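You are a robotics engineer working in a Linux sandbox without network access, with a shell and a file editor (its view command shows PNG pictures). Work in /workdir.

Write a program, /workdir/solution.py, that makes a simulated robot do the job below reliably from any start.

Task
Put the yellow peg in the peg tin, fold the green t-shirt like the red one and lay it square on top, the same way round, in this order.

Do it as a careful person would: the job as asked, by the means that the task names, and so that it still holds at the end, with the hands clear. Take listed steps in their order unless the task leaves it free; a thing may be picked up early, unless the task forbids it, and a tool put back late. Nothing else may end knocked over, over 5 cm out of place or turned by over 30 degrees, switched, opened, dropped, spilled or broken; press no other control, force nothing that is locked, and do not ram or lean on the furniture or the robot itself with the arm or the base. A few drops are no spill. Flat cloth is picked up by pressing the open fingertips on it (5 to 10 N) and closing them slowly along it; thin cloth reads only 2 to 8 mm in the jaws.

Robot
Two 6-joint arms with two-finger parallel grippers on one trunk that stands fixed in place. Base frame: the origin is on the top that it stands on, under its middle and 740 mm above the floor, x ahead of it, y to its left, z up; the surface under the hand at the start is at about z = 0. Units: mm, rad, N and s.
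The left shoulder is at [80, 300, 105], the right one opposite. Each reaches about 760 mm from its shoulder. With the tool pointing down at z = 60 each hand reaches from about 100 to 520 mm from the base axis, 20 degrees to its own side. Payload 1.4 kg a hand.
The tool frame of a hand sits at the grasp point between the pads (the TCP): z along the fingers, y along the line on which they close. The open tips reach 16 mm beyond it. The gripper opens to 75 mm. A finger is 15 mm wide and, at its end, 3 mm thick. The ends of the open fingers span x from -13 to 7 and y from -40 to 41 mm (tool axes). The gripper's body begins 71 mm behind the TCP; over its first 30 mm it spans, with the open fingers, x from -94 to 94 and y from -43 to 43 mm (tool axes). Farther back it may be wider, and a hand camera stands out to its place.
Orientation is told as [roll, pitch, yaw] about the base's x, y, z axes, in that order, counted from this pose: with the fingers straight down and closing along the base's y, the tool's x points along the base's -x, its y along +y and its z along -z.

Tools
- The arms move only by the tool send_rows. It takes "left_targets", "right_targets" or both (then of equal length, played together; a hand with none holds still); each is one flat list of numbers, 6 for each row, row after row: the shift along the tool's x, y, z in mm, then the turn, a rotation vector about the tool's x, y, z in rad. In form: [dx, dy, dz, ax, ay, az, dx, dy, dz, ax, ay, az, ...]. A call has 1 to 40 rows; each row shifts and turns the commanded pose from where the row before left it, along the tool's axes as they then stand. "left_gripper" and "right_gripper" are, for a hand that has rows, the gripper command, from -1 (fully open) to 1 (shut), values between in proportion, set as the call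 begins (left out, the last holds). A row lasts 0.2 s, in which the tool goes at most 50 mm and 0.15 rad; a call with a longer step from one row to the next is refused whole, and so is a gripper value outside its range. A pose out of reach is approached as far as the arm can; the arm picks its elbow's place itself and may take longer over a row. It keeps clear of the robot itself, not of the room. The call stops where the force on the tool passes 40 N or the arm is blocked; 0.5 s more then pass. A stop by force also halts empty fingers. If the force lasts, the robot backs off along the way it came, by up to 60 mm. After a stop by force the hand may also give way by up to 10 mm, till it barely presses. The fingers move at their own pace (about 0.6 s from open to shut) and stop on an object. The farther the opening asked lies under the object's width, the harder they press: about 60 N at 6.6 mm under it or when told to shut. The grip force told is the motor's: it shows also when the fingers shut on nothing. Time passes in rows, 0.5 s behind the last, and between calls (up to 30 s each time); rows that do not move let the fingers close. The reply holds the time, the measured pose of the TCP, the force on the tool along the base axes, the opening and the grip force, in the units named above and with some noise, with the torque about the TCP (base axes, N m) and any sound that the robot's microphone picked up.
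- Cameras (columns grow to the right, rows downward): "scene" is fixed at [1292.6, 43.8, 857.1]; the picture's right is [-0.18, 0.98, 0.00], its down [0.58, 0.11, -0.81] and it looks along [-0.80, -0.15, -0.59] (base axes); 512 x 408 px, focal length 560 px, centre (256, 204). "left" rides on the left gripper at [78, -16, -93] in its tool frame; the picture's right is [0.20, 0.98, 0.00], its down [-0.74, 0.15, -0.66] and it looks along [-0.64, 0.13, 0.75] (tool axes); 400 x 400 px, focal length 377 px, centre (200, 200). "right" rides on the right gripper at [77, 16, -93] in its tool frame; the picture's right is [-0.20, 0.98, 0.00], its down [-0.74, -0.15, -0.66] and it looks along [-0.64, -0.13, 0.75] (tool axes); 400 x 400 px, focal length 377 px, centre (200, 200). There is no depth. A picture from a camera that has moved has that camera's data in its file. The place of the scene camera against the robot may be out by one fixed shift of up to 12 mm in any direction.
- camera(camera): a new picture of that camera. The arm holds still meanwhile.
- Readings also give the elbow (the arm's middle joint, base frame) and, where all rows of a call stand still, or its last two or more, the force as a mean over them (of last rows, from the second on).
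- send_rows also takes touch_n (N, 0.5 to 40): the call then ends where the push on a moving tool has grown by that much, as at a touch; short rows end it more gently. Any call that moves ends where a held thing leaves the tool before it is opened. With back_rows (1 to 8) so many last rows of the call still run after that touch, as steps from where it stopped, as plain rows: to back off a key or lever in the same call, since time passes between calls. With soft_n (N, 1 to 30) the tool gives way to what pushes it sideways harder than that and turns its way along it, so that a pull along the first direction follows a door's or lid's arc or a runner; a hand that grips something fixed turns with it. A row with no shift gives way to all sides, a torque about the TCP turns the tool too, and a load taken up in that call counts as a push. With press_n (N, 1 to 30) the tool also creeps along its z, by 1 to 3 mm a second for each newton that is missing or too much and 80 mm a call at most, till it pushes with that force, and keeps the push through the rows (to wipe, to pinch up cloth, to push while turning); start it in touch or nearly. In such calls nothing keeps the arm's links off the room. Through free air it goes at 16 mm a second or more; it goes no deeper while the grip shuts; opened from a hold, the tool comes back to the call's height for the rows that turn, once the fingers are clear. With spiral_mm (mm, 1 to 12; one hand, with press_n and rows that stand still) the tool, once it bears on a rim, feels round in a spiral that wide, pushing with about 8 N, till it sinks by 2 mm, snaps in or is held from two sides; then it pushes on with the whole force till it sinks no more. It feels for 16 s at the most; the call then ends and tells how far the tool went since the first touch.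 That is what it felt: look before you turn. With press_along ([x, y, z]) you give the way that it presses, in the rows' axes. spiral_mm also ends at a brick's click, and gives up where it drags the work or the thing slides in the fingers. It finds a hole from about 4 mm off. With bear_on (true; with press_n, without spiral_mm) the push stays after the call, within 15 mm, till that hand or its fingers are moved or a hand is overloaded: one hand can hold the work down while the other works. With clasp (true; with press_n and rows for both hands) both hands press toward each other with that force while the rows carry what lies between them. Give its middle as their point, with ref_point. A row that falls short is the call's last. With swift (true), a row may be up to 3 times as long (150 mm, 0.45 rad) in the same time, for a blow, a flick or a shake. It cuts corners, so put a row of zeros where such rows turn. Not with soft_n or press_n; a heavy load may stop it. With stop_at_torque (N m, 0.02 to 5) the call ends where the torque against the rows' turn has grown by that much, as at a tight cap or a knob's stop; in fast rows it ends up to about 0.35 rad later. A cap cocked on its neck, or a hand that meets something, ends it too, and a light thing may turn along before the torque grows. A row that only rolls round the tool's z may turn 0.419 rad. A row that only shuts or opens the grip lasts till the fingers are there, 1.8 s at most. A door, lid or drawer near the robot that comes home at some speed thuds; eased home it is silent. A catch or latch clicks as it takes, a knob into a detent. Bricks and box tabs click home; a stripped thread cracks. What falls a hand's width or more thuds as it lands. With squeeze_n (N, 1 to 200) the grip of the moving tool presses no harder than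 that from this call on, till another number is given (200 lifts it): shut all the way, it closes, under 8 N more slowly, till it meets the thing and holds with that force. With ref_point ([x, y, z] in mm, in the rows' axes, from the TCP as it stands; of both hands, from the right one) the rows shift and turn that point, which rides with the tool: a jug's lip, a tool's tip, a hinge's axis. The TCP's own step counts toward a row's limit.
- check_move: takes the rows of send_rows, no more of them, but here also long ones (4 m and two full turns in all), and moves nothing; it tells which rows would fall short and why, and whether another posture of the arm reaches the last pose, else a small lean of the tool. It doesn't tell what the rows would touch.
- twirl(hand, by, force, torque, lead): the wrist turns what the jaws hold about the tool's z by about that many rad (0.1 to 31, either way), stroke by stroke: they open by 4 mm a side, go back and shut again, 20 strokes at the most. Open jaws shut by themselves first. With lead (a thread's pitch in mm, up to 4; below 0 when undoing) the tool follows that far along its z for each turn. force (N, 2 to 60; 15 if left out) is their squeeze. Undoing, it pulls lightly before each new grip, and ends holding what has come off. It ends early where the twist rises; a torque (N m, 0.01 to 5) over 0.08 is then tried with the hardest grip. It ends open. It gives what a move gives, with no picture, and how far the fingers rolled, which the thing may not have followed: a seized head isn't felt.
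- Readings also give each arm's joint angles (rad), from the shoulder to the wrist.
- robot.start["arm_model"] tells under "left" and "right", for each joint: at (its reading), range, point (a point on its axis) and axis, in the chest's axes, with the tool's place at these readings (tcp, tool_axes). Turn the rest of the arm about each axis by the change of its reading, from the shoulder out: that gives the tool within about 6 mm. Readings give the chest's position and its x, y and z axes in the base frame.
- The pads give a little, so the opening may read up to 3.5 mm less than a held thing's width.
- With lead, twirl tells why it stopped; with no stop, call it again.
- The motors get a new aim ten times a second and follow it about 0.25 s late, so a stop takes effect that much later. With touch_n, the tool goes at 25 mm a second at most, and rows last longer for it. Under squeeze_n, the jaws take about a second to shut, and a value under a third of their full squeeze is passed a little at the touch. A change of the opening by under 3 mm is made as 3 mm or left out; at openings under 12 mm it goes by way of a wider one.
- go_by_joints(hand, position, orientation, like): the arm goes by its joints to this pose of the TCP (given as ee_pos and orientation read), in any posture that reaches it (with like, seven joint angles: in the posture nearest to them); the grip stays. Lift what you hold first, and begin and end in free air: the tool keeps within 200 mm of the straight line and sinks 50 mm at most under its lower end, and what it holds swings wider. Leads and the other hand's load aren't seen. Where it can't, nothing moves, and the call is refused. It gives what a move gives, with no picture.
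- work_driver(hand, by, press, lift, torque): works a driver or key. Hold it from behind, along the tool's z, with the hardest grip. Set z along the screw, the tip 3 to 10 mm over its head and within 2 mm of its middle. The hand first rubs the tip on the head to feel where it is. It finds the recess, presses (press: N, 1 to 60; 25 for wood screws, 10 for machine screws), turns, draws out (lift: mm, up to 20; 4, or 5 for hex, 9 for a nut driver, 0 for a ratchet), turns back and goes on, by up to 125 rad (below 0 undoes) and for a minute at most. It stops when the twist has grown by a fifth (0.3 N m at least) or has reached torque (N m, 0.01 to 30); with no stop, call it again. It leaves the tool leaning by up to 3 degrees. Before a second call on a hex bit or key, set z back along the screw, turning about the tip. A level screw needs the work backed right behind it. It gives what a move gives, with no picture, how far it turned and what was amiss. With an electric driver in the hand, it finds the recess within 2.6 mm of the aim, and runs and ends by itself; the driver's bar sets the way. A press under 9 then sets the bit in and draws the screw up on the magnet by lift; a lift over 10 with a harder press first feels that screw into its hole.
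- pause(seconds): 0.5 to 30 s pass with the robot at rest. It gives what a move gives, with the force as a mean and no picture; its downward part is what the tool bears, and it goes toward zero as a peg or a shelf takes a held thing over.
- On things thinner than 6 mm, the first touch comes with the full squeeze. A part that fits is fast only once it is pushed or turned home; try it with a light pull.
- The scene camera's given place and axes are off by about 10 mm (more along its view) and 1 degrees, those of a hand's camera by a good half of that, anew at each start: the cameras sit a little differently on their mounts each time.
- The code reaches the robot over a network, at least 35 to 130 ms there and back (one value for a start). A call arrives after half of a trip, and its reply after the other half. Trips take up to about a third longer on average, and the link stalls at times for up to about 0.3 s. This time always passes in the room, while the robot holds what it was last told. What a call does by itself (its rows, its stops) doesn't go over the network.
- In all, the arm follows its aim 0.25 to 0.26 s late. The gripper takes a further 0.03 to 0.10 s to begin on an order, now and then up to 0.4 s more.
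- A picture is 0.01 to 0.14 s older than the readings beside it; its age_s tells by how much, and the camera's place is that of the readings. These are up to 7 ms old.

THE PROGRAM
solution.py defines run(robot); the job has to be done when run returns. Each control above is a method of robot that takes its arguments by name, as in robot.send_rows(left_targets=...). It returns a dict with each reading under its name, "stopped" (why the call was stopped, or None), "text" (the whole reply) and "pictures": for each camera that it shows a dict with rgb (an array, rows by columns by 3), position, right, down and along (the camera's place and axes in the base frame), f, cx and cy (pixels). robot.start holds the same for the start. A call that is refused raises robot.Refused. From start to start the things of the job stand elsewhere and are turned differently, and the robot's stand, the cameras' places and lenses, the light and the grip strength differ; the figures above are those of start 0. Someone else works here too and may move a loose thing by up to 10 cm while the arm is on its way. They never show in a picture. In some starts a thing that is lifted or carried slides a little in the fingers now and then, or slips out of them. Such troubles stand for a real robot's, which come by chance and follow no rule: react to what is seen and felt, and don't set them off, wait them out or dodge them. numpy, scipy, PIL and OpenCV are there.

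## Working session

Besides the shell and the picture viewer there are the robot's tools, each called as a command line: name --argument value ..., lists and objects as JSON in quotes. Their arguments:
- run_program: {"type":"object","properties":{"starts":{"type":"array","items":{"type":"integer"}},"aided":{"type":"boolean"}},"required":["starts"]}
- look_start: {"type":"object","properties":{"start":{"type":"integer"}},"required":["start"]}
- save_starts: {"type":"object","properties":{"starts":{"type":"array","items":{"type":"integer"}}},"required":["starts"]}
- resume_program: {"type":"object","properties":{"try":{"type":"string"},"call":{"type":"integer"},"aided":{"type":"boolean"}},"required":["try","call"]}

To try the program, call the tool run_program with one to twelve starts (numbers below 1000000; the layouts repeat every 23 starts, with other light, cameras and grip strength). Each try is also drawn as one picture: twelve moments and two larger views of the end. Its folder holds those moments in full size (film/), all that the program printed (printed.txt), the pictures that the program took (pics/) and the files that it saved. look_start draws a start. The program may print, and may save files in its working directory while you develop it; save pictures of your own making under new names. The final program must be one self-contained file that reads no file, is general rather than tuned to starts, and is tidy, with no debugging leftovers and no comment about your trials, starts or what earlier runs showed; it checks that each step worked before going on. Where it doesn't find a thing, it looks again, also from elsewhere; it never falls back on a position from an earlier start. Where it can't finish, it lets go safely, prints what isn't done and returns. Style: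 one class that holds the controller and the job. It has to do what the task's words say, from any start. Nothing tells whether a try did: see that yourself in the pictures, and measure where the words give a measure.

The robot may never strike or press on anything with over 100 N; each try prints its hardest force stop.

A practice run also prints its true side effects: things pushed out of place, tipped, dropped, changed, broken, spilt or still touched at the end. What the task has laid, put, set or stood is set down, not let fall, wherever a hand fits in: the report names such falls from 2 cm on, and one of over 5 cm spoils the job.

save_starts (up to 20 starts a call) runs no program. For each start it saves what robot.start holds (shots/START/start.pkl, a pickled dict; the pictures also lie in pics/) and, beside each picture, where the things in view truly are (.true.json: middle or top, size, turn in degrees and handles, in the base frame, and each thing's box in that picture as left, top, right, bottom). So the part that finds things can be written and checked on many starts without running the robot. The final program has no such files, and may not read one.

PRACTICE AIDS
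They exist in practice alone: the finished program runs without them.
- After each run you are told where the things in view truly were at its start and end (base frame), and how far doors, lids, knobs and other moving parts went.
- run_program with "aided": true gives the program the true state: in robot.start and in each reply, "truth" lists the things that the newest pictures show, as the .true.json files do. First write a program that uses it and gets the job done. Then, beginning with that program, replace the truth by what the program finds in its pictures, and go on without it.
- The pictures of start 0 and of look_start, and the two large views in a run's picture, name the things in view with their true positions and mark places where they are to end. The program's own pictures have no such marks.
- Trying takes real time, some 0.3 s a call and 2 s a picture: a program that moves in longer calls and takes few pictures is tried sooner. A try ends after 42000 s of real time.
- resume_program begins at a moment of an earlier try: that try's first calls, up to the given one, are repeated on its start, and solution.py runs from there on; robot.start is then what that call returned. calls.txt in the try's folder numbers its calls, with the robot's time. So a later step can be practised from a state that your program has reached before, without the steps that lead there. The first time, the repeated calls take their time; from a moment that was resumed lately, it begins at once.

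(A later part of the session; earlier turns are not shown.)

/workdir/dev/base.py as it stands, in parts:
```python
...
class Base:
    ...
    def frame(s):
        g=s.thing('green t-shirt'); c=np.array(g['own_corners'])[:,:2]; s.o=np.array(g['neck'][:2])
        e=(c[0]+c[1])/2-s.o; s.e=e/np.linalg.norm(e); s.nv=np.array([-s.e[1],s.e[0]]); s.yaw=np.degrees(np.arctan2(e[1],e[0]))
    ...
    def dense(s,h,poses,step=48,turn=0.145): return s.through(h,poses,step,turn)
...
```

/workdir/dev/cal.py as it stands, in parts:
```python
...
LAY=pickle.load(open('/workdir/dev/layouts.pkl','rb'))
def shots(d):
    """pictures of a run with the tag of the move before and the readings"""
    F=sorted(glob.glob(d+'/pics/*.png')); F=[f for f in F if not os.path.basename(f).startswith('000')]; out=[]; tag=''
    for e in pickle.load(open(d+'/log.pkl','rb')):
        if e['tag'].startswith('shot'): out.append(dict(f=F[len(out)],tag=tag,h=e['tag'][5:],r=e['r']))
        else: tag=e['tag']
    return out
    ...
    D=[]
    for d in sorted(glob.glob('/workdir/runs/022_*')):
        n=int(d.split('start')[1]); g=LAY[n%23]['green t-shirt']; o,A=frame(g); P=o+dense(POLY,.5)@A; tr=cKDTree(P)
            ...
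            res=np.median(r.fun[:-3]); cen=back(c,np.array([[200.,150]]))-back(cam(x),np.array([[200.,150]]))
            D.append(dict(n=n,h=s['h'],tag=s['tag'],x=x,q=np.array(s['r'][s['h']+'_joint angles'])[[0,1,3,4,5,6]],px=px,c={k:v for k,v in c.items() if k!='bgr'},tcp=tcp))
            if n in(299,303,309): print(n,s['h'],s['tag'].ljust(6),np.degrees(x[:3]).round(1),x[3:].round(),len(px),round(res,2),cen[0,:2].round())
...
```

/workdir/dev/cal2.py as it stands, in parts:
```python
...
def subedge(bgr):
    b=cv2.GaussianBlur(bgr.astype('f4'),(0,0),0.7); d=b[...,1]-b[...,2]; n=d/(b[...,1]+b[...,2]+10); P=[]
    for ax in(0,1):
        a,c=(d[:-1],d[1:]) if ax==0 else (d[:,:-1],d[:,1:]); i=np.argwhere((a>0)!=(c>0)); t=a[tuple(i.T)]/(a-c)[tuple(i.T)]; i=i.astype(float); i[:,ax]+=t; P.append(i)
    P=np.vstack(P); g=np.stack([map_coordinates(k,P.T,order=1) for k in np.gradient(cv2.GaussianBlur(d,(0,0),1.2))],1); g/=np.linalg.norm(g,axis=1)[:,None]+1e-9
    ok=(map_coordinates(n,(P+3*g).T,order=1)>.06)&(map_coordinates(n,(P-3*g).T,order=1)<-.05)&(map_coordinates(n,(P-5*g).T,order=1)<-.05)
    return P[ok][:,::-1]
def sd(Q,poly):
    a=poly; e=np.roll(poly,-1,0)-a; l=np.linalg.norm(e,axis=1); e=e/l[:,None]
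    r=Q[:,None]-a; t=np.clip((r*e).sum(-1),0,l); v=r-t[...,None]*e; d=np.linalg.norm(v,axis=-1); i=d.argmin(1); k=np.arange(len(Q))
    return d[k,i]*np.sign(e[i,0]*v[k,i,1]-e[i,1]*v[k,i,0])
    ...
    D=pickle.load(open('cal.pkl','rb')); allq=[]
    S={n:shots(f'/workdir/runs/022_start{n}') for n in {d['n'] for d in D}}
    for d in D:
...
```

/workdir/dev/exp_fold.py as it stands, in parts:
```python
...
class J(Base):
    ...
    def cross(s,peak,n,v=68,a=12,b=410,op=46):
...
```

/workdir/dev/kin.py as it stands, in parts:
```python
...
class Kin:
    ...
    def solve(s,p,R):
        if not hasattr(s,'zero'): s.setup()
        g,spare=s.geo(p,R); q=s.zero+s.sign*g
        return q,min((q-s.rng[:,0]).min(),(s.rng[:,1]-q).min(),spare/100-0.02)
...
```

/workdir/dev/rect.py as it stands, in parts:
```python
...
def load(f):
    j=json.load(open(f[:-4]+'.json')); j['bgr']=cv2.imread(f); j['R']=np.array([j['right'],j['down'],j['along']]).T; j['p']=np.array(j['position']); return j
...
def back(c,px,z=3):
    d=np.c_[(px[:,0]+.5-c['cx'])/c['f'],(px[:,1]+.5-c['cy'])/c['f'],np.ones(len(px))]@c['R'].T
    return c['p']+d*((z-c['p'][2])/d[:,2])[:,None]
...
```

View /workdir/view/t.png

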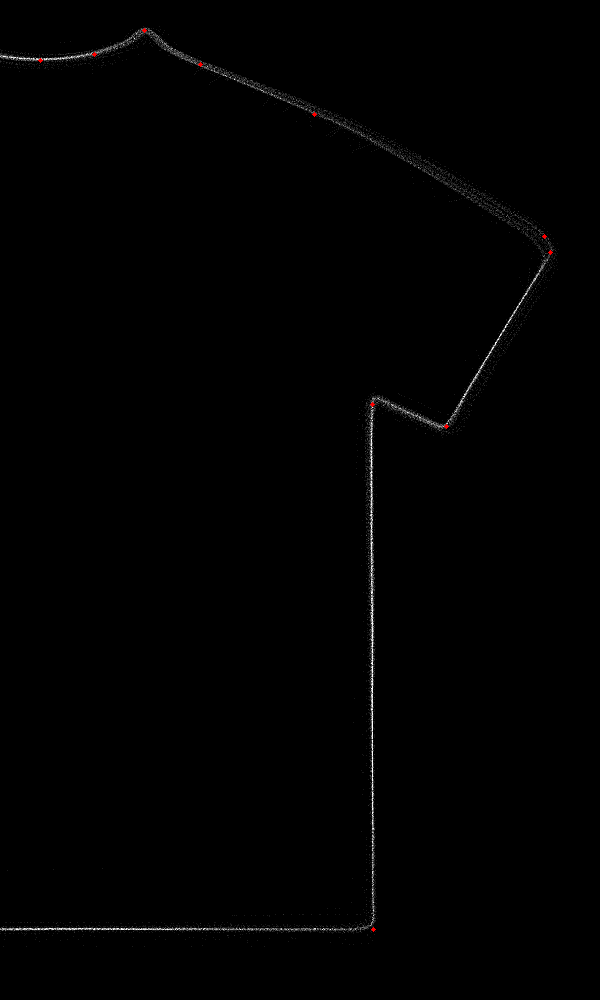

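```bash
cd /workdir/dev; cat > cal3.py <<'E'
from cal2 import *
D=pickle.load(open('cal2.pkl','rb'))
H=np.array([(0,0),(-1,14),(-3,27),(-8,42),(-15,52),(-5,64),(2,80),(27,137),(45,172),(88,247),(96,254),(183,203),(169,167),(300,166.5),(431,166.5),(434.5,160)],float)
full=lambda H:np.vstack([H,(H*[1,-1])[:0:-1]])
def uv(d,x,k1=0,fs=1):
    c=d['c']; o,A=frame(LAY[d['n']%23]['green t-shirt']); tcp=d['tcp']; r=Rot.from_rotvec(x[:3]).as_matrix()
    p=(d['px']+.5-200)/c['f']/fs; p=p*(1+k1*(p**2).sum(1))[:,None]
    v=np.c_[p,np.ones(len(p))]@(r@c['R']).T; P=tcp+r@(c['p']-tcp)+x[3:6]
    return ((P+v*((3-P[2])/v[:,2])[:,None])[:,:2]-o)@A.T
for d in D: d['px']=d['px'][::2]; d['y']=np.r_[d['x'],0]
for it in range(4):
    for d in D:
        r=least_squares(lambda y:np.r_[sd(uv(d,y,y[6]),full(H)),y[3:6]/30,y[6]*3],d['y'],loss='cauchy',f_scale=1,x_scale=[.01]*3+[5]*3+[.01]); d['y']=r.x; d['res']=np.median(abs(r.fun[:-4]))
    Q=np.vstack([uv(d,d['y'],d['y'][6]) for d in D])[::3]; H0=H.copy()
    def f(h):
        G=H0+h.reshape(-1,2); G[0]=0; G[-1,0]=434.5; G[-2,1]=166.5; return np.r_[sd(Q,full(G)),h*.3]
    H=H0+least_squares(f,np.zeros(H.size),loss='cauchy',max_nfev=8).x.reshape(-1,2); H[0]=0; H[-1,0]=434.5; H[-2,1]=166.5
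    print(np.median([d['res'] for d in D]))
print(H.round(1).tolist())
for n in sorted({d['n'] for d in D}):
    for h in('left','right'): print(n,h,[round(d['y'][6],2) for d in D if d['n']==n and d['h']==h],[int(d['y'][5]) for d in D if d['n']==n and d['h']==h],[round(d['res'],1) for d in D if d['n']==n and d['h']==h],D[0]['c']['f'] if 0 else '')
pickle.dump((D,H),open('cal3.pkl','wb'))
E
time python3 cal3.py | sed 's/np.float64//g'
```

```text
0.4220480037447796
0.42206380758341966
0.4220715908662107
0.4220749903354434
[[0.0, 0.0], [-1.0, 14.0], [-3.0, 27.0], [-8.0, 42.0], [-15.0, 52.0], [-5.0, 64.0], [2.0, 80.0], [27.0, 137.0], [45.0, 172.0], [88.0, 247.0], [96.0, 254.0], [183.0, 203.0], [169.0, 167.0], [300.0, 166.5], [431.0, 166.5], [434.5, 160.0]]
299 left [(-0.01), (0.1), (-0.09), (0.14)] [-30, -59, -24, -34] [(0.8), (0.4), (0.5), (0.7)] 
299 right [(-0.08), (0.1), (-0.08), (0.01), (0.03)] [2, 0, -6, -6, -39] [(0.3), (0.3), (0.5), (0.5), (0.5)] 
300 left [(-0.19), (0.07), (-0.07), (-0.03)] [6, -40, 0, -5] [(0.3), (0.2), (0.4), (0.4)] 
300 right [(-0.04), (0.05), (-0.09), (0.06), (0.06)] [3, -16, 13, 1, -24] [(0.4), (0.3), (0.7), (0.4), (0.5)] 
301 left [(-0.1), (0.04), (-0.07), (0.09)] [2, -8, 6, -12] [(0.6), (0.4), (0.2), (0.6)] 
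301 right [(0.06), (-0.05), (-0.13), (0.08), (0.05)] [0, 6, 11, -12, -26] [(0.2), (0.6), (0.4), (0.5), (0.4)] 
303 left [(-0.11), (0.21), (-0.02), (-0.01)] [10, -15, 4, 1] [(0.4), (0.3), (0.5), (0.4)] 
303 right [(0.03), (0.01), (-0.12), (-0.03), (0.05)] [-17, -46, 1, -11, -24] [(0.3), (0.3), (0.3), (0.6), (0.5)] 
304 left [(-0.07), (0.35), (-0.09), (-0.03)] [2, -25, 1, -4] [(0.4), (0.7), (0.2), (0.6)] 
304 right [(0.02), (0.0), (-0.09), (0.02), (-0.01)] [6, -3, 13, 12, -8] [(0.3), (1.5), (0.8), (0.5), (0.4)] 
305 left [(-0.12), (0.03), (-0.04), (0.03)] [-1, -19, -8, -11] [(0.4), (0.4), (0.5), (0.5)] 
305 right [(0.03), (0.08), (-0.11), (0.16), (-0.12)] [-20, -11, 6, -50, -13] [(0.5), (0.4), (0.8), (0.4), (0.3)] 
308 left [(-0.1), (0.02), (-0.03), (-0.04)] [18, -18, 15, 11] [(0.3), (0.2), (0.2), (0.5)] 
308 right [(-0.08), (-0.11), (-0.14), (0.06), (-0.05)] [11, -22, 17, -13, 0] [(0.3), (0.7), (0.7), (0.7), (0.4)] 
309 left [(-0.17), (-0.06), (-0.11), (-0.03)] [5, -35, 1, -8] [(0.4), (0.2), (0.4), (0.6)] 
309 right [(0.0), (0.12), (-0.0), (0.24), (-0.01)] [0, -32, -11, -38, -16] [(0.2), (0.6), (0.7), (0.3), (0.3)] 
312 left [(-0.15), (0.13), (-0.1), (-0.01)] [1, -24, -3, -14] [(0.5), (0.5), (0.3), (0.5)] 
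312 right [(-0.16), (-0.03), (-0.11), (-0.03), (0.05)] [18, 6, 16, 3, -8] [(0.5), (0.6), (0.3), (0.6), (0.4)] 
316 left [(-0.0), (0.08), (-0.09), (-0.02)] [-28, -35, -9, -25] [(0.9), (0.3), (0.3), (0.2)] 
316 right [(-0.03), (0.23), (-0.06), (0.04), (-0.01)] [-9, -20, -16, -25, -11] [(0.3), (0.8), (0.6), (0.6), (0.3)] 
319 left [(-0.13), (0.16), (-0.09), (-0.09)] [10, -18, 11, 7] [(0.4), (0.4), (0.4), (0.4)] 
319 right [(-0.05), (-0.0), (-0.08), (0.12), (0.04)] [-1, -5, -4, -22, -9] [(0.4), (0.4), (0.3), (0.4), (0.6)] 
321 left [(-0.06), (0.1), (-0.13), (-0.02)] [-13, -33, -9, -31] [(0.4), (0.2), (0.4), (0.4)] 
321 right [(0.01), (0.08), (-0.14), (-0.06), (-0.01)] [18, 6, 74, 20, 11] [(0.4), (0.4), (1.1), (0.4), (0.4)] 
real	0m12.324s
user	0m11.613s
sys	0m0.784s
```

```bash
cd /workdir/dev; cat > cal4.py <<'E'
from cal2 import *
D=pickle.load(open('cal2.pkl','rb'))
H=np.array([(0,0),(-1,14),(-3,27),(-8,42),(-15,52),(-5,64),(2,80),(27,137),(45,172),(88,247),(96,254),(183,203),(169,167),(300,166.5),(431,166.5),(434.5,160)],float)
full=lambda H:np.vstack([H,(H*[1,-1])[:0:-1]])
K={}
for d in D:
    d['px']=d['px'][::2]; key=(d['n'],d['h'])
    if key not in K: K[key]=Kin(pickle.load(open('/workdir/shots/3/start.pkl','rb')),d['h'])
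    p,R,P,A=K[key].fk(d['q'],True); d['P'],d['A']=P,A; d['o'],d['F']=frame(LAY[d['n']%23]['green t-shirt'])
def uv(d,y,k1=0):
    c=d['c']; w=y[:6]@d['A']; t=(y[:6,None]*np.cross(d['A'],c['p']-d['P'])).sum(0)+c['R']@y[9:12]
    R=Rot.from_rotvec(w+c['R']@y[6:9]).as_matrix()@c['R']; P=c['p']+t
    p=(d['px']+.5-200)/c['f']/(1+y[12]); p=p*(1+y[13]*(p**2).sum(1))[:,None]; v=np.c_[p,np.ones(len(p))]@R.T
    return ((P+v*((3-P[2])/v[:,2])[:,None])[:,:2]-d['o'])@d['F'].T
if __name__=='__main__':
  sig=np.r_[[.04]*6,[.008]*3,[4]*3,.02,.05]; allq=[]
  for key in K:
    G=[d for d in D if (d['n'],d['h'])==key]; y=np.zeros(14)
    for fs in(15,4,1): r=least_squares(lambda y:np.r_[np.concatenate([sd(uv(d,y),full(H)) for d in G])/fs,y/sig*2],y,loss='soft_l1',x_scale=sig); y=r.x
    print(key,np.degrees(y[:6]).round(1),np.degrees(y[6:9]).round(1),y[9:12].round(),y[12:].round(3),[float(np.median(abs(sd(uv(d,y),full(H)))).round(1)) for d in G]); allq+=[uv(d,y) for d in G]
  Q=np.vstack(allq); im=np.zeros((1000,640*2),'f4'); np.add.at(im,(((Q[:,0]+30)*2).astype(int).clip(0,999),((Q[:,1]+320)*2).astype(int).clip(0,1279)),1)
  im=cv2.cvtColor(np.clip(im*50,0,255).astype('u1'),cv2.COLOR_GRAY2BGR)
  for u,v in full(H): cv2.circle(im,(int((v+320)*2),int((u+30)*2)),2,(0,0,255),-1)
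  cv2.imwrite('/workdir/view/t.png',im[:500,100:1200])
E
time python3 cal4.py
```

```text
(299, 'right') [-0.   0.3 -4.2  5.2  0.3  2.3] [-0.4  1.5  0.5] [-8. -9. 48.] [-0.064 -0.011] [0.7, 0.9, 0.9, 0.8, 2.9]
(299, 'left') [ 0.1 -3.7 10.1 -3.2  0.1 -3.3] [-0.  -0.2 -1.3] [-1. -8. 16.] [-0.032  0.058] [1.8, 0.8, 1.4, 1.0]
(300, 'right') [-0.  -3.4  3.5 -2.3 -1.3 -0.2] [-0.2  0.6  1. ] [-12.  -1.  -9.] [ 0.003 -0.01 ] [1.3, 1.4, 0.9, 0.5, 1.5]
(300, 'left') [-0.3 -2.8  3.6 -0.7  1.4 -1. ] [-0.1 -0.2 -0.1] [ 2.  3. 22.] [-0.024  0.096] [1.6, 1.0, 1.3, 1.2]
(301, 'right') [-0.  -1.1 -0.8  0.6 -1.1 -2.1] [-0.1  1.1  0.2] [-14.  -1.   7.] [-0.006  0.005] [1.0, 2.0, 1.3, 1.1, 1.1]
(301, 'left') [-1.4 -2.3  2.   1.5 -0.6 -0.1] [-0.3 -0.  -0.1] [10. -8.  5.] [-0.018  0.011] [1.3, 0.5, 0.8, 0.9]
(303, 'right') [ 0.9  0.3 -4.1  4.4 -0.8 -2.2] [-0.7  0.8  1. ] [ 2. -6. 65.] [-0.059  0.035] [0.8, 1.2, 1.2, 1.2, 0.9]
(303, 'left') [ 1.5 -3.5 -2.4  2.4  1.2  0.9] [ 0.1 -0.3 -1.3] [-1.  5. 14.] [0.024 0.034] [1.4, 1.2, 0.9, 0.4]
(304, 'right') [ 1.8 -1.4 -0.1 -1.2  0.  -2.8] [0.4 1.7 0. ] [-13.  10.   9.] [-0.009  0.006] [1.2, 2.2, 1.8, 1.0, 1.2]
(304, 'left') [-0.4 -1.9  1.4  1.3 -0.9 -3.1] [ 0.6 -0.6 -0.2] [-1. -1. -0.] [0.009 0.045] [1.7, 1.4, 0.7, 0.9]
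(305, 'right') [ 2.5 -1.7 -1.8  0.7  1.9  0.9] [0.7 1.3 0.9] [ 1. 12. 49.] [-0.038  0.004] [1.2, 0.9, 2.0, 1.4, 3.2]
(305, 'left') [ 1.1 -1.1 -0.3  1.3  1.1 -0.5] [-0.1 -1.  -0.3] [ 6. -0. 60.] [-0.083  0.023] [0.8, 0.7, 0.9, 1.0]
(308, 'right') [ 1.3  3.9 -7.1  2.3  0.1 -1.4] [0.4 0.9 0.1] [-10.  13.  46.] [-0.06 -0.  ] [0.5, 1.1, 1.2, 1.6, 1.6]
(308, 'left') [ 1.7 -5.2  2.4 -1.4  1.4  0.7] [ 0.3 -0.3 -0.9] [ 2. 12.  4.] [-0.004  0.035] [1.3, 1.1, 0.8, 0.5]
(309, 'right') [ 2.2 -0.3 -2.8  2.5  1.3 -1.9] [0.3 0.2 1.6] [-4. -2. 59.] [-0.067  0.015] [0.7, 0.6, 1.4, 0.9, 1.7]
(309, 'left') [-0.1 -3.2  1.2  0.8  0.6 -1.6] [ 0.4 -0.4 -0.7] [ 3.  7. 20.] [-0.002  0.05 ] [1.4, 1.0, 0.9, 0.9]
(312, 'right') [ 3.2  2.1 -8.6  4.3  3.5  0.6] [1.  2.3 0.7] [-7.  7. 73.] [-0.071  0.037] [1.0, 1.6, 0.8, 1.6, 1.5]
(312, 'left') [-2.  -3.9  3.5 -0.  -2.3  0.8] [-0.   0.5  0.4] [ 6. -3. -9.] [0.048 0.038] [1.9, 1.7, 0.8, 0.7]
(316, 'right') [-0.2  1.3 -4.5  7.3  1.5  1.5] [-1.1 -0.1  0.1] [ 5. -9. 69.] [-0.082  0.047] [1.2, 1.0, 1.5, 0.9, 2.8]
(316, 'left') [-0.1 -2.6  6.2 -1.   1.3 -2.3] [1.1 0.1 0.1] [ 9.  4. 14.] [-0.014  0.05 ] [1.4, 1.1, 0.7, 1.1]
(319, 'right') [ 0.9  3.2 -9.6  9.1  2.2 -0.4] [-0.3  0.7 -0. ] [  1. -14.  73.] [-0.066  0.041] [0.7, 0.9, 1.0, 1.3, 1.7]
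(319, 'left') [-0.1 -3.5  0.3  1.3  0.6  0.3] [ 1.2  0.  -0.1] [ 3. 10. 11.] [-0.003 -0.004] [1.1, 1.3, 0.8, 0.7]
(321, 'right') [ 2.1  0.4 -3.9  0.8  1.7 -0.8] [0.3 0.3 1.2] [-4.  6. -1.] [ 0.002 -0.003] [1.0, 1.0, 1.9, 1.6, 2.8]
(321, 'left') [-1.8 -2.3  3.1  1.1 -1.5 -1.9] [0.6 1.1 0.1] [ -8.   2. -14.] [0.058 0.032] [1.6, 1.4, 1.5, 1.0]
real	0m17.318s
user	0m32.262s
sys	0m0.084s
```

View /workdir/view/t.png

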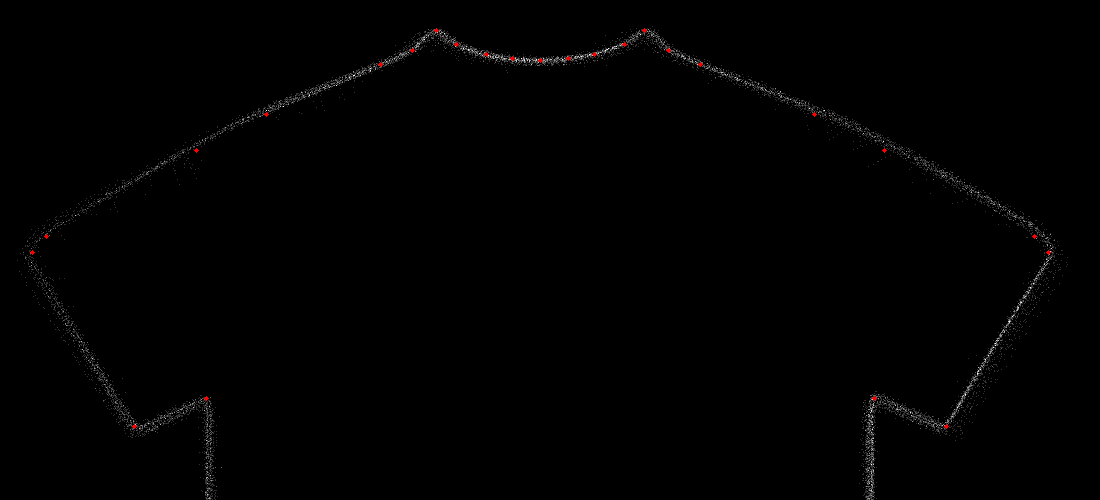

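```bash
cd /workdir/dev; cat > cal3.py <<'E'
from cal2 import *
D=pickle.load(open('cal2.pkl','rb'))
H=np.array([(0,0),(-1,14),(-3,27),(-8,42),(-15,52),(-5,64),(2,80),(31,152),(86,250),(95,256),(185,204),(169,167),(300,166.5),(431,166.5),(434.5,160)],float)
full=lambda H:np.vstack([H,(H*[1,-1])[:0:-1]])
def uv(d,x):
    c=d['c']; o,A=frame(LAY[d['n']%23]['green t-shirt']); tcp=d['tcp']; r=Rot.from_rotvec(x[:3]).as_matrix()
    p=(d['px']+.5-200)/c['f']
    v=np.c_[p,np.ones(len(p))]@(r@c['R']).T; P=tcp+r@(c['p']-tcp)+x[3:6]
    return ((P+v*((3-P[2])/v[:,2])[:,None])[:,:2]-o)@A.T
def near(Q,poly):
    a=poly; e=np.roll(poly,-1,0)-a; l=np.linalg.norm(e,axis=1); e=e/l[:,None]
    r=Q[:,None]-a; t=np.clip((r*e).sum(-1),0,l); d=np.linalg.norm(r-t[...,None]*e,axis=-1); i=d.argmin(1); k=np.arange(len(Q))
    n=np.c_[-e[i,1],e[i,0]]; return (r[k,i]*n).sum(1),n,i,t[k,i]/l[i],d[k,i]
m=len(H); idx=np.r_[np.arange(m),np.arange(m-1,0,-1)]; sg=np.r_[np.ones(m),-np.ones(m-1)]
for it in range(25):
    S=np.eye(2*m)*.3; b=np.zeros(2*m); keep=[]
    for j in(0,1,2*m-2,2*m-3): S[j,j]+=1e6
    for d in D:
        Q=uv(d,d['x']); r,n,i,t,dist=near(Q,full(H)); w=1/(1+(dist/.8)**2)**2
        J=np.stack([((uv(d,d['x']+e)-Q)*n).sum(1)/e.sum() for e in np.diag([1e-5]*3+[1e-2]*3)],1); G=np.zeros((len(Q),2*m)); k=np.arange(len(Q))
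        for ii,ww in((i,1-t),((i+1)%(2*m-1),t)):
            np.add.at(G,(k,2*idx[ii]),-n[:,0]*ww); np.add.at(G,(k,2*idx[ii]+1),-n[:,1]*ww*sg[ii])
        pr=np.diag([0,0,0,1,1,1])/30**2; A=np.linalg.inv(J.T@(J*w[:,None])+pr); B=J.T@(G*w[:,None]); g=J.T@(r*w)+pr@d['x']
        S+=G.T@(G*w[:,None])-B.T@A@B; b+=G.T@(r*w)-B.T@A@g; keep.append((A,B,g)); d['res']=np.median(dist)
    dh=-np.linalg.solve(S,b); H=H+dh.reshape(-1,2)
    for d,(A,B,g) in zip(D,keep): d['x']=d['x']-A@(g+B@dh)
print(np.median([d['res'] for d in D]),H.round(1).tolist())
X=np.array([d['x'] for d in D]); X[:,:3]=np.degrees(X[:,:3]); print(X.mean(0).round(1),X.std(0).round(1))
for d,x in zip(D,X):
    if d['n'] in(299,303,316): print(d['n'],d['h'],d['tag'].ljust(6),x[:3].round(1),x[3:].round(),round(d['res'],2))
pickle.dump((D,H),open('cal3.pkl','wb'))
E
time python3 cal3.py
```

```text
0.15079474706566098 [[-0.0, -0.0], [-2.2, 20.9], [-4.5, 31.1], [-8.6, 42.9], [-16.5, 53.5], [-6.7, 63.9], [-2.2, 72.6], [33.8, 162.6], [84.4, 249.3], [96.8, 260.0], [186.7, 203.5], [169.5, 166.0], [389.5, 165.5], [431.1, 166.5], [434.5, 159.8]]
[ 0.2 -0.6  0.1 -5.7  2.  -0.6] [ 1.7  2.1  1.2  8.8  6.5 10. ]
299 right top-1  [-0.1  0.9 -1.9] [  3. -11.   1.] 0.13
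299 right near-1 [-0.4  0.8 -1.8] [ 3. -9.  2.] 0.12
299 right top1   [ 0.6  2.3 -1.7] [-4. -1.  1.] 0.19
299 right near1  [ 0.7  2.2 -1.9] [-3.  0.  1.] 0.17
299 right both   [-1.4  0.6 -1.6] [ 4. -4.  2.] 0.18
299 left top1   [ 0.9  2.2 -1.1] [ 10.   0. -20.] 0.24
299 left near1  [ 0.3  2.4 -1.2] [  9.  -0. -20.] 0.18
299 left top-1  [ 5.3  2.  -0.9] [  7.   8. -23.] 0.15
299 left near-1 [ 4.6  2.8 -1.3] [  5.   9. -23.] 0.13
303 right top-1  [-2.8  0.3  1.6] [ -1.   4. -12.] 0.16
303 right near-1 [-3.   0.7  1.9] [ -2.   4. -11.] 0.14
303 right top1   [-0.2 -1.3  1.7] [-5.  3. -6.] 0.29
303 right near1  [-0.  -0.8  1.5] [-1.  1. -5.] 0.15
303 right both   [-3.  -0.3  1.7] [ -1.   5. -12.] 0.2
303 left top1   [ 0.8 -1.5  1.3] [-8. -1.  4.] 0.13
303 left near1  [ 0.9 -1.3  1.4] [-6.  0.  7.] 0.15
303 left top-1  [-1.4 -1.7  0.9] [-8. -3.  6.] 0.12
303 left near-1 [-1.2 -2.   0.5] [-6. -2.  6.] 0.08
316 right top-1  [-2.2  0.1 -1.2] [  9. -16.  -9.] 0.16
316 right near-1 [-2.7 -0.1 -1.1] [  8. -14.  -6.] 0.18
316 right top1   [-1.7  5.1 -1.4] [ 10.  -7. -10.] 0.16
316 right near1  [-1.8  5.  -1.8] [ 11.  -9. -10.] 0.13
316 right both   [-2.4 -0.5 -1.1] [  9. -13. -10.] 0.12
316 left top1   [ 1.7  2.6 -0.6] [ -1.  -7. -25.] 0.16
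316 left near1  [ 0.8  2.6 -0.9] [ -3.  -9. -23.] 0.16
316 left top-1  [ 4.6  1.3 -0.8] [  9.   2. -14.] 0.1
316 left near-1 [ 3.6  2.5 -1.3] [  8.   1. -15.] 0.11
real	0m4.123s
user	0m3.585s
sys	0m0.438s
```

```bash
cd /workdir/dev; cat > cal4.py <<'E'
from cal2 import *
D,H=pickle.load(open('cal3.pkl','rb')); st=pickle.load(open('/workdir/shots/3/start.pkl','rb')); K={h:Kin(st,h) for h in('left','right')}
for d in D:
    p,R,P,A=K[d['h']].fk(d['q'],True); c=d['c']; t=d['tcp']
    d['J']=np.c_[np.vstack([A.T,np.cross(A,t-P).T]),np.vstack([c['R'],np.cross(c['R'].T,t-c['p']).T]),np.vstack([np.zeros((3,3)),c['R']])]
    pts=[(P[1]+P[2])/2,(P[2]+P[3])/2,P[4],P[5],p-R[:,2]*95+R[:,0]*10]; ms=[1.2,1,.4,.4,.8]; own=[1,2,3,4,5]
    d['tau']=np.array([sum(m*np.cross(x-P[j],[0,0,-9.81e-3])@A[j] for x,m,o in zip(pts,ms,own) if o>=j) for j in range(6)])
W=np.r_[[1/np.radians(.3)]*3,[1/2.]*3]; sig=np.r_[np.radians([2]*6+[.4]*3),[3.5]*3]; Y=[];Rs=[]
for key in sorted({(d['n'],d['h']) for d in D}):
    G=[d for d in D if (d['n'],d['h'])==key]; A=np.vstack([d['J']*W[:,None] for d in G]+[np.diag(1/sig)]); b=np.r_[np.concatenate([d['x']*W for d in G]),np.zeros(12)]
    y=np.linalg.lstsq(A,b,rcond=None)[0]; r=np.array([d['x']-d['J']@y for d in G]); r[:,:3]=np.degrees(r[:,:3]); y[:9]=np.degrees(y[:9]); Y.append(y); Rs.append(r)
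    print(key,y[:6].round(1),y[6:9].round(1),y[9:].round(),'res',np.sqrt((r**2).mean(0)).round(1))
print(np.mean(Y,0).round(1),np.std(Y,0).round(1))
for h in(0,1): print(np.mean(Rs[h::2],0).round(1)); 
print([ (d['tag'],d['tau'].round(2)) for d in D[:9]])
E
python3 cal4.py
```

```text
(299, 'left') [-1.3 -0.1  3.4  0.7 -0.8 -2.6] [0.3 0.  0.3] [-4. -5.  3.] res [0.1 0.  0.2 0.7 1.  1. ]
(299, 'right') [-1.   0.  -0.5  2.  -0.3  1.2] [0.1 0.2 0.3] [-2. -2. -3.] res [0.4 0.1 0.1 1.1 1.9 0.5]
(300, 'left') [ 0.4 -0.7  0.8  0.6  1.8 -0.9] [ 0.1 -0.3 -0.3] [2. 4. 1.] res [0.1 0.3 0.2 1.2 0.6 0.7]
(300, 'right') [ 0.8 -0.6 -0.6 -0.1 -0.9  0.9] [0.2 0.5 0.6] [-3.  3. -4.] res [0.3 0.3 0.2 2.5 2.  2.2]
(301, 'left') [-1.   0.7 -1.6  3.2 -0.5  0.3] [0.3 0.3 0.2] [ 3. -3. -4.] res [0.1 0.1 0.2 1.1 1.2 0.3]
(301, 'right') [ 1.   0.1 -0.7  0.  -0.5 -2.3] [0.6 0.7 0.8] [-9.  6. -2.] res [0.3 0.3 0.2 2.1 2.2 2. ]
(303, 'left') [ 1.1 -1.3 -0.2 -0.4  1.1  1.4] [-0.3 -0.4 -0.5] [ 1.  3. -0.] res [0.2 0.1 0.2 0.9 1.7 1.9]
(303, 'right') [-0.1 -0.5  1.7 -0.3 -1.2 -2.3] [-0.1  0.3  0.2] [ 0. -0.  3.] res [0.1 0.1 0.2 1.6 0.8 1.5]
(304, 'left') [-0.7  0.3 -0.9  2.2 -1.2 -3.2] [ 0.4 -0.2  0.1] [-3. -3. -4.] res [0.1 0.2 0.1 0.8 0.9 0.5]
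(304, 'right') [ 2.7 -0.1 -0.6 -1.3  0.6 -2.8] [0.5 0.9 0.8] [-4. 11. -3.] res [0.3 0.4 0.3 3.  2.5 4.2]
(305, 'left') [ 0.2 -1.3  1.5 -0.5  0.5 -1.2] [ 0.4 -0.  -0.1] [3. 5. 2.] res [0.1 0.2 0.2 0.7 1.2 1.3]
(305, 'right') [ 1.  -0.5  1.6 -2.8  1.  -0. ] [0.4 0.4 0.4] [-2. 10. -0.] res [1.  0.4 0.3 3.7 8.6 4.6]
(308, 'left') [ 1.6 -2.3 -0.9  0.2  1.3  1. ] [ 0.3 -0.3 -0.4] [ 1. 10. -0.] res [0.2 0.1 0.1 1.3 1.9 1.7]
(308, 'right') [ 3.2  0.1  0.2 -1.9  1.5 -1. ] [0.6 1.1 1.2] [-9. 12. -1.] res [0.3 0.4 0.4 3.1 2.5 3.4]
(309, 'left') [ 0.4 -1.4  1.5 -0.4  1.  -1.2] [ 0.3 -0.5 -0.4] [2. 6. 2.] res [0.2 0.3 0.2 1.3 0.9 0.8]
(309, 'right') [ 1.1 -0.1  0.3 -0.5  0.6 -1. ] [0.8 0.1 0.1] [-3.  6.  1.] res [0.2 0.3 0.1 1.9 1.  2.2]
(312, 'left') [-1.4 -0.6  1.4  0.3 -2.1  0.7] [0.1 0.4 0.1] [ 5. -3.  2.] res [0.1 0.2 0.2 1.5 0.9 0.8]
(312, 'right') [ 3.8 -0.4  0.2 -1.8  4.   0.7] [0.8 1.3 1.3] [-2.  4. -2.] res [0.2 0.5 0.5 3.4 2.2 4.4]
(316, 'left') [ 0.2 -0.3  3.   0.6  1.2 -1.9] [0.1 0.1 0. ] [ 6. -6.  3.] res [0.1 0.1 0.1 0.9 1.5 0.9]
(316, 'right') [-1.6  0.4  0.3  3.2  0.4  1. ] [-0.1 -0.8 -0.8] [ 6.  0. -1.] res [0.2 0.2 0.3 1.8 1.9 1.6]
(319, 'left') [ 0.7 -1.1 -0.2  0.5  1.1  0.6] [ 0.7 -0.2 -0.3] [2. 7. 0.] res [0.3 0.1 0.2 0.7 1.1 1.7]
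(319, 'right') [-0.3  0.2  0.6  1.6  1.5 -1.4] [ 0.3 -0.3 -0.3] [-0. -7.  1.] res [0.1 0.1 0.2 1.2 0.8 0.5]
(321, 'left') [-2.   0.1  1.6  1.4 -1.7 -1.2] [0.4 0.6 0.8] [-6.  0.  2.] res [0.2 0.2 0.3 1.6 2.6 1.6]
(321, 'right') [ 3.8  0.7 -3.   0.   2.8  0.8] [-0.   1.1  1.1] [-3. -0. -8.] res [0.3 0.5 0.5 3.5 3.2 4.7]
[ 0.5 -0.4  0.4  0.3  0.5 -0.6  0.3  0.2  0.2 -0.9  2.4 -0.5] [1.6 0.7 1.4 1.5 1.4 1.4 0.3 0.5 0.6 4.2 5.3 2.7]
[[-0.   0.1  0.1 -0.1  0.5 -0.6]
 [-0.1 -0.2  0.1 -0.3 -0.3  0.9]
 [ 0.2 -0.1  0.1 -0.4  0.1 -0.5]
 [-0.1 -0.  -0.3  0.6 -0.2 -0.2]]
[[ 0.2 -0.1 -0.1 -0.5 -1.8 -1.9]
 [ 0.1 -0.   0.1 -0.8 -0.4 -1.3]
 [-0.1 -0.2 -0.2 -2.7  1.1  2.3]
 [ 0.1  0.1 -0.4 -0.3  0.8  2.3]
 [-0.5 -0.5 -0.  -2.9  3.7 -1.3]]
[('top-1', array([ 0.  ,  1.87,  4.79,  1.11, -0.6 ,  0.15])), ('near-1', array([ 0.  ,  1.98,  5.14,  1.01, -0.65,  0.1 ])), ('top1', array([ 0.  ,  1.21,  4.24,  1.29,  0.5 , -0.22])), ('near1', array([ 0.  ,  0.84,  4.62,  1.25,  0.54, -0.19])), ('both', array([ 0.  ,  2.4 ,  4.4 ,  1.12, -0.57,  0.17])), ('top1', array([ 0.  ,  0.8 ,  4.41,  1.29,  0.51, -0.21])), ('near1', array([ 0.  ,  0.25,  4.7 ,  1.24,  0.54, -0.18])), ('top-1', array([ 0.  ,  1.4 ,  4.92,  1.04, -0.64,  0.13])), ('near-1', array([ 0.  ,  0.84,  5.14,  0.99, -0.65,  0.1 ]))]
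```

```bash
cd /workdir/dev; cat > cal5.py <<'E'
from cal2 import *
import time
_,H=pickle.load(open('cal3.pkl','rb')); PO=np.vstack([H,(H*[1,-1])[:0:-1]])
st=pickle.load(open('/workdir/shots/3/start.pkl','rb')); K={h:Kin(st,h) for h in('left','right')}
m=np.zeros((1400,1400),'u1'); cv2.fillPoly(m,[np.round((PO[:,::-1]+[350,130])*2*16).astype('i4')],1,shift=4)
U,V=np.meshgrid(np.arange(-130,570,2.),np.arange(-350,350,2.),indexing='ij'); SD=sd(np.c_[U.ravel(),V.ravel()],PO).reshape(U.shape)
ins=np.array([cv2.pointPolygonTest(PO.astype('f4'),(float(a),float(b)),False) for a,b in zip(U.ravel(),V.ravel())]).reshape(U.shape); SD=-abs(SD)*np.where(ins>=0,1,-1)
dist=lambda Q:map_coordinates(SD,((Q+[130,350])/2).T,order=1,mode='nearest')
def data(n):
    out=[];prev={}
    for s in shots(f'/workdir/runs/022_start{n}'):
        h=s['h']
        if h=='scene': continue
        c=load(s['f']); q=np.array(s['r'][h+'_joint angles'])[[0,1,3,4,5,6]]; p,R=K[h].fk(q)
        c.update(h=h,q=q,tag=s['tag'],lp=R.T@(c['p']-p),lR=R.T@c['R'],dq=np.sign(q-prev.get(h,q))); prev[h]=q
        px=subedge(c.pop('bgr')); d=np.c_[(px+.5-200)/c['f'],np.ones(len(px))]@c['R'].T; px=px[d[:,2]<-.35]; P=back(c,px); px=px[(P[:,0]<720)]
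        c['px']=px[::max(1,len(px)//150)]; out.append(c)
    return out
def cam(c,y):
    p,R=K[c['h']].fk(c['q']+y[:6]); return {**c,'p':p+R@(c['lp']+y[9:12]),'R':R@Rot.from_rotvec(y[6:9]).as_matrix()@c['lR']}
def res(c,y,s):
    P=back(cam(c,y),c['px'])[:,:2]-s[:2]; return dist(P@np.array([[np.cos(s[2]),-np.sin(s[2])],[np.sin(s[2]),np.cos(s[2])]]))
sig=np.r_[np.radians([1.5]*6+[.4]*3),[3.5]*3]; sl={'left':slice(3,15),'right':slice(15,27)}
def calib(G,s0,play):
    n=len(G); S=np.r_[50,50,.2,sig,sig]; x=np.zeros(27+6*n)
    def f(x,fs):
        y=x[:27]*S; r=np.concatenate([res(c,y[sl[c['h']]]+np.r_[x[27+6*i:33+6*i]*play,np.zeros(6)],s0+y[:3]) for i,c in enumerate(G)])
        return np.r_[np.sign(r)*np.sqrt(np.log1p((r/fs)**2))*.7,x]
    for fs in(15,4): x[:27]=least_squares(lambda z:f(np.r_[z,x[27:]],fs),x[:27],max_nfev=15).x
    x=least_squares(f,x,args=(1,),max_nfev=15).x
    y=x[:27]*S; y[:3]+=s0; return y,x[27:].reshape(-1,6)*play
if __name__=='__main__':
  E=[];PL=[]
  for d in sorted(glob.glob('/workdir/runs/022_*')):
    n=int(d.split('start')[1]); A=data(n); o,F=frame(LAY[n%23]['green t-shirt']); s=np.r_[o,np.arctan2(F[0,1],F[0,0])]; t=time.time()
    G=[c for c in A if c['tag'][:3] in sys.argv[1].split(',') and len(c['px'])>20]
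    y,pl=calib(G,s+[15,-15,.03],np.radians([.2]*6)); PL+=[np.r_[p,c['dq']] for p,c in zip(pl,G)]
    print(n,(y[:2]-o).round(1),np.degrees(y[2]-s[2]).round(1),np.degrees(y[3:9]).round(1),np.degrees(y[15:21]).round(1),[(c['tag'][-3:],float(np.percentile(abs(res(c,y[sl[c['h']]],y[:3])),70).round(1))) for c in A if c['tag'][:3] in('sle','hem') and len(c['px'])>20],round(time.time()-t,1)); E.append(y)
  E=np.array(E); print('mount',np.degrees(E[:,9:12]).std(0).round(2),E[:,12:15].mean(0).round(1),E[:,12:15].std(0).round(1),E[:,24:27].mean(0).round(1),E[:,24:27].std(0).round(1))
  PL=np.array(PL); print('play',np.degrees(PL[:,:6]).std(0).round(2),np.degrees((PL[:,:6]*PL[:,6:]).mean(0)).round(2))
E
OMP_NUM_THREADS=1 python3 cal5.py top,nea,bot
```

```text
299 [-4.4  3.9] 0.9 [-1.4 -1.   3.4  1.4 -0.4 -2. ] [ 0.3 -0.4  0.6  1.2 -0.1  1.3] [('eve', 7.2), ('ve2', 6.2), ('hem', 10.0), ('eve', 16.7), ('ve2', 14.5), ('hem', 43.7)] 1.7
300 [6.8 1.6] 0.5 [-0.8 -0.4  0.9  0.2  1.6 -1.3] [ 0.2 -0.1 -0.6 -0.8 -1.1  0.3] [('eve', 17.2), ('ve2', 2.9), ('hem', 9.2), ('eve', 81.8), ('ve2', 25.3), ('hem', 10.0)] 1.4
301 [1.4 1.2] 1.4 [-1.6 -0.1 -0.4  2.8 -0.2  0.8] [ 1.   0.4 -0.4 -0.6 -0.9 -2.9] [('eve', 18.3), ('ve2', 10.7), ('hem', 17.7), ('eve', 7.0), ('ve2', 4.0), ('hem', 6.7)] 1.3
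303 [7.6 1.2] -0.5 [ 0.2 -0.5 -0.4 -1.1  0.6  0.4] [-0.8  0.2  1.1 -0.3 -1.3 -2.2] [('eve', 10.5), ('ve2', 8.7), ('hem', 7.4), ('eve', 6.1), ('ve2', 11.3), ('hem', 11.7)] 1.2
304 [2.4 1.8] 1.5 [-1.7 -0.2 -0.3  2.  -0.9 -2.7] [ 1.6  0.5 -1.  -1.7 -0.4 -3.9] [('eve', 32.4), ('ve2', 9.3), ('hem', 3.3), ('eve', 6.0), ('ve2', 9.6), ('hem', 22.4)] 1.5
305 [9.8 0.6] 0.7 [-0.5 -0.4  1.  -0.8  0.6 -1. ] [ 0.5 -0.3  1.  -2.9  0.7 -0.3] [('eve', 6.8), ('ve2', 11.3), ('hem', 1.7), ('eve', 51.2), ('ve2', 30.3), ('hem', 1.5)] 2.1
308 [17.4 -1.6] 0.3 [-0.1 -0.4 -1.1 -1.7  1.   0. ] [ 0.2  0.9 -0.8 -2.   0.5 -2.4] [('eve', 51.7), ('ve2', 18.4), ('hem', 9.8), ('eve', 51.8), ('ve2', 11.7), ('hem', 4.2)] 2.0
309 [7.6 1.1] -0.0 [-0.5 -0.6  1.2 -0.9  0.7 -1.7] [ 0.2  0.2  0.2 -0.8  0.4 -1.2] [('eve', 5.9), ('ve2', 14.8), ('hem', 1.1), ('eve', 23.6), ('ve2', 13.3), ('hem', 2.4)] 2.2
312 [ 3.3 -2.2] 1.8 [-2.2 -0.6  1.3  0.4 -1.8  1.3] [ 2.3  0.4 -0.7 -1.9  2.9 -0.6] [('eve', 12.6), ('ve2', 5.6), ('hem', 3.1), ('eve', 3.7), ('ve2', 16.7), ('hem', 4.9)] 2.2
316 [-10.1   4.1] 0.2 [-0.1 -1.6  2.9  1.9  1.3 -1.9] [ 0.2 -0.2  1.4  2.7  1.   1.8] [('eve', 4.4), ('ve2', 5.1), ('hem', 1.9), ('eve', 31.5), ('ve2', 26.1), ('hem', 1.6)] 1.7
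319 [ 5.  -0.1] -1.0 [ 0.6 -0.5 -0.1 -0.2  0.8 -0.3] [-0.6 -0.   0.9  1.5  1.8 -1. ] [('eve', 5.9), ('ve2', 8.2), ('hem', 1.9), ('eve', 14.8), ('ve2', 8.1), ('hem', 7.5)] 1.7
321 [-0.5 -5.6] 1.7 [-1.3 -0.3  1.9  1.4 -1.1  0.4] [ 2.3  0.5 -2.7 -0.3  1.8 -0.6] [('eve', 28.0), ('ve2', 22.4), ('hem', 29.3), ('eve', 17.9), ('ve2', 12.0), ('hem', 72.9)] 2.2
mount [0.15 0.2  0.16] [0.  1.4 0.5] [2.8 3.6 2.8] [ 1.2 -0.5 -0.6] [3.9 3.4 3.3]
play [0.13 0.09 0.08 0.08 0.07 0.12] [-0.02  0.02 -0.02  0.   -0.02  0.05]
```

```bash
cd /workdir/dev; cat > /tmp/o.py <<'E'
import sys; sys.path.insert(0,'/workdir/dev')
from cal5 import *
ims=[]
for n in(299,308):
    A=data(n); o,F=frame(LAY[n%23]['green t-shirt']); s=np.r_[o,np.arctan2(F[0,1],F[0,0])]; S=[x for x in shots(f'/workdir/runs/022_start{n}') if x['h']!='scene']
    y,pl=calib([c for c in A if c['tag'][:3] in('top','nea','bot')],s,np.radians([.2]*6))
    for c,x in zip(A,S):
        if c['tag'] in('sleeve','sleeve2','mid','across','hem'):
            im=cv2.imread(x['f']); k=cam(c,y[sl[c['h']]]); P=dense(PO,4); a=y[2]; W=np.c_[y[:2]+P@np.array([[np.cos(a),np.sin(a)],[-np.sin(a),np.cos(a)]]),np.full(len(P),3)]
            Q=(W-k['p'])@k['R']; Q=Q[Q[:,2]>10]
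            for u in Q[:,:2]/Q[:,2:]*c['f']+200: cv2.circle(im,tuple(u.astype(int)),1,(255,255,0),-1)
            for u in c['px']: cv2.circle(im,tuple(u.astype(int)),1,(0,0,255),-1)
            ims.append(im)
cv2.imwrite('/workdir/view/t.png',cv2.resize(np.vstack([np.hstack(ims[i:i+5]) for i in(0,5,10,15)]),None,fx=.8,fy=.8,interpolation=cv2.INTER_AREA))
E
OMP_NUM_THREADS=1 python3 /tmp/o.py
```

```text
(no output)
```

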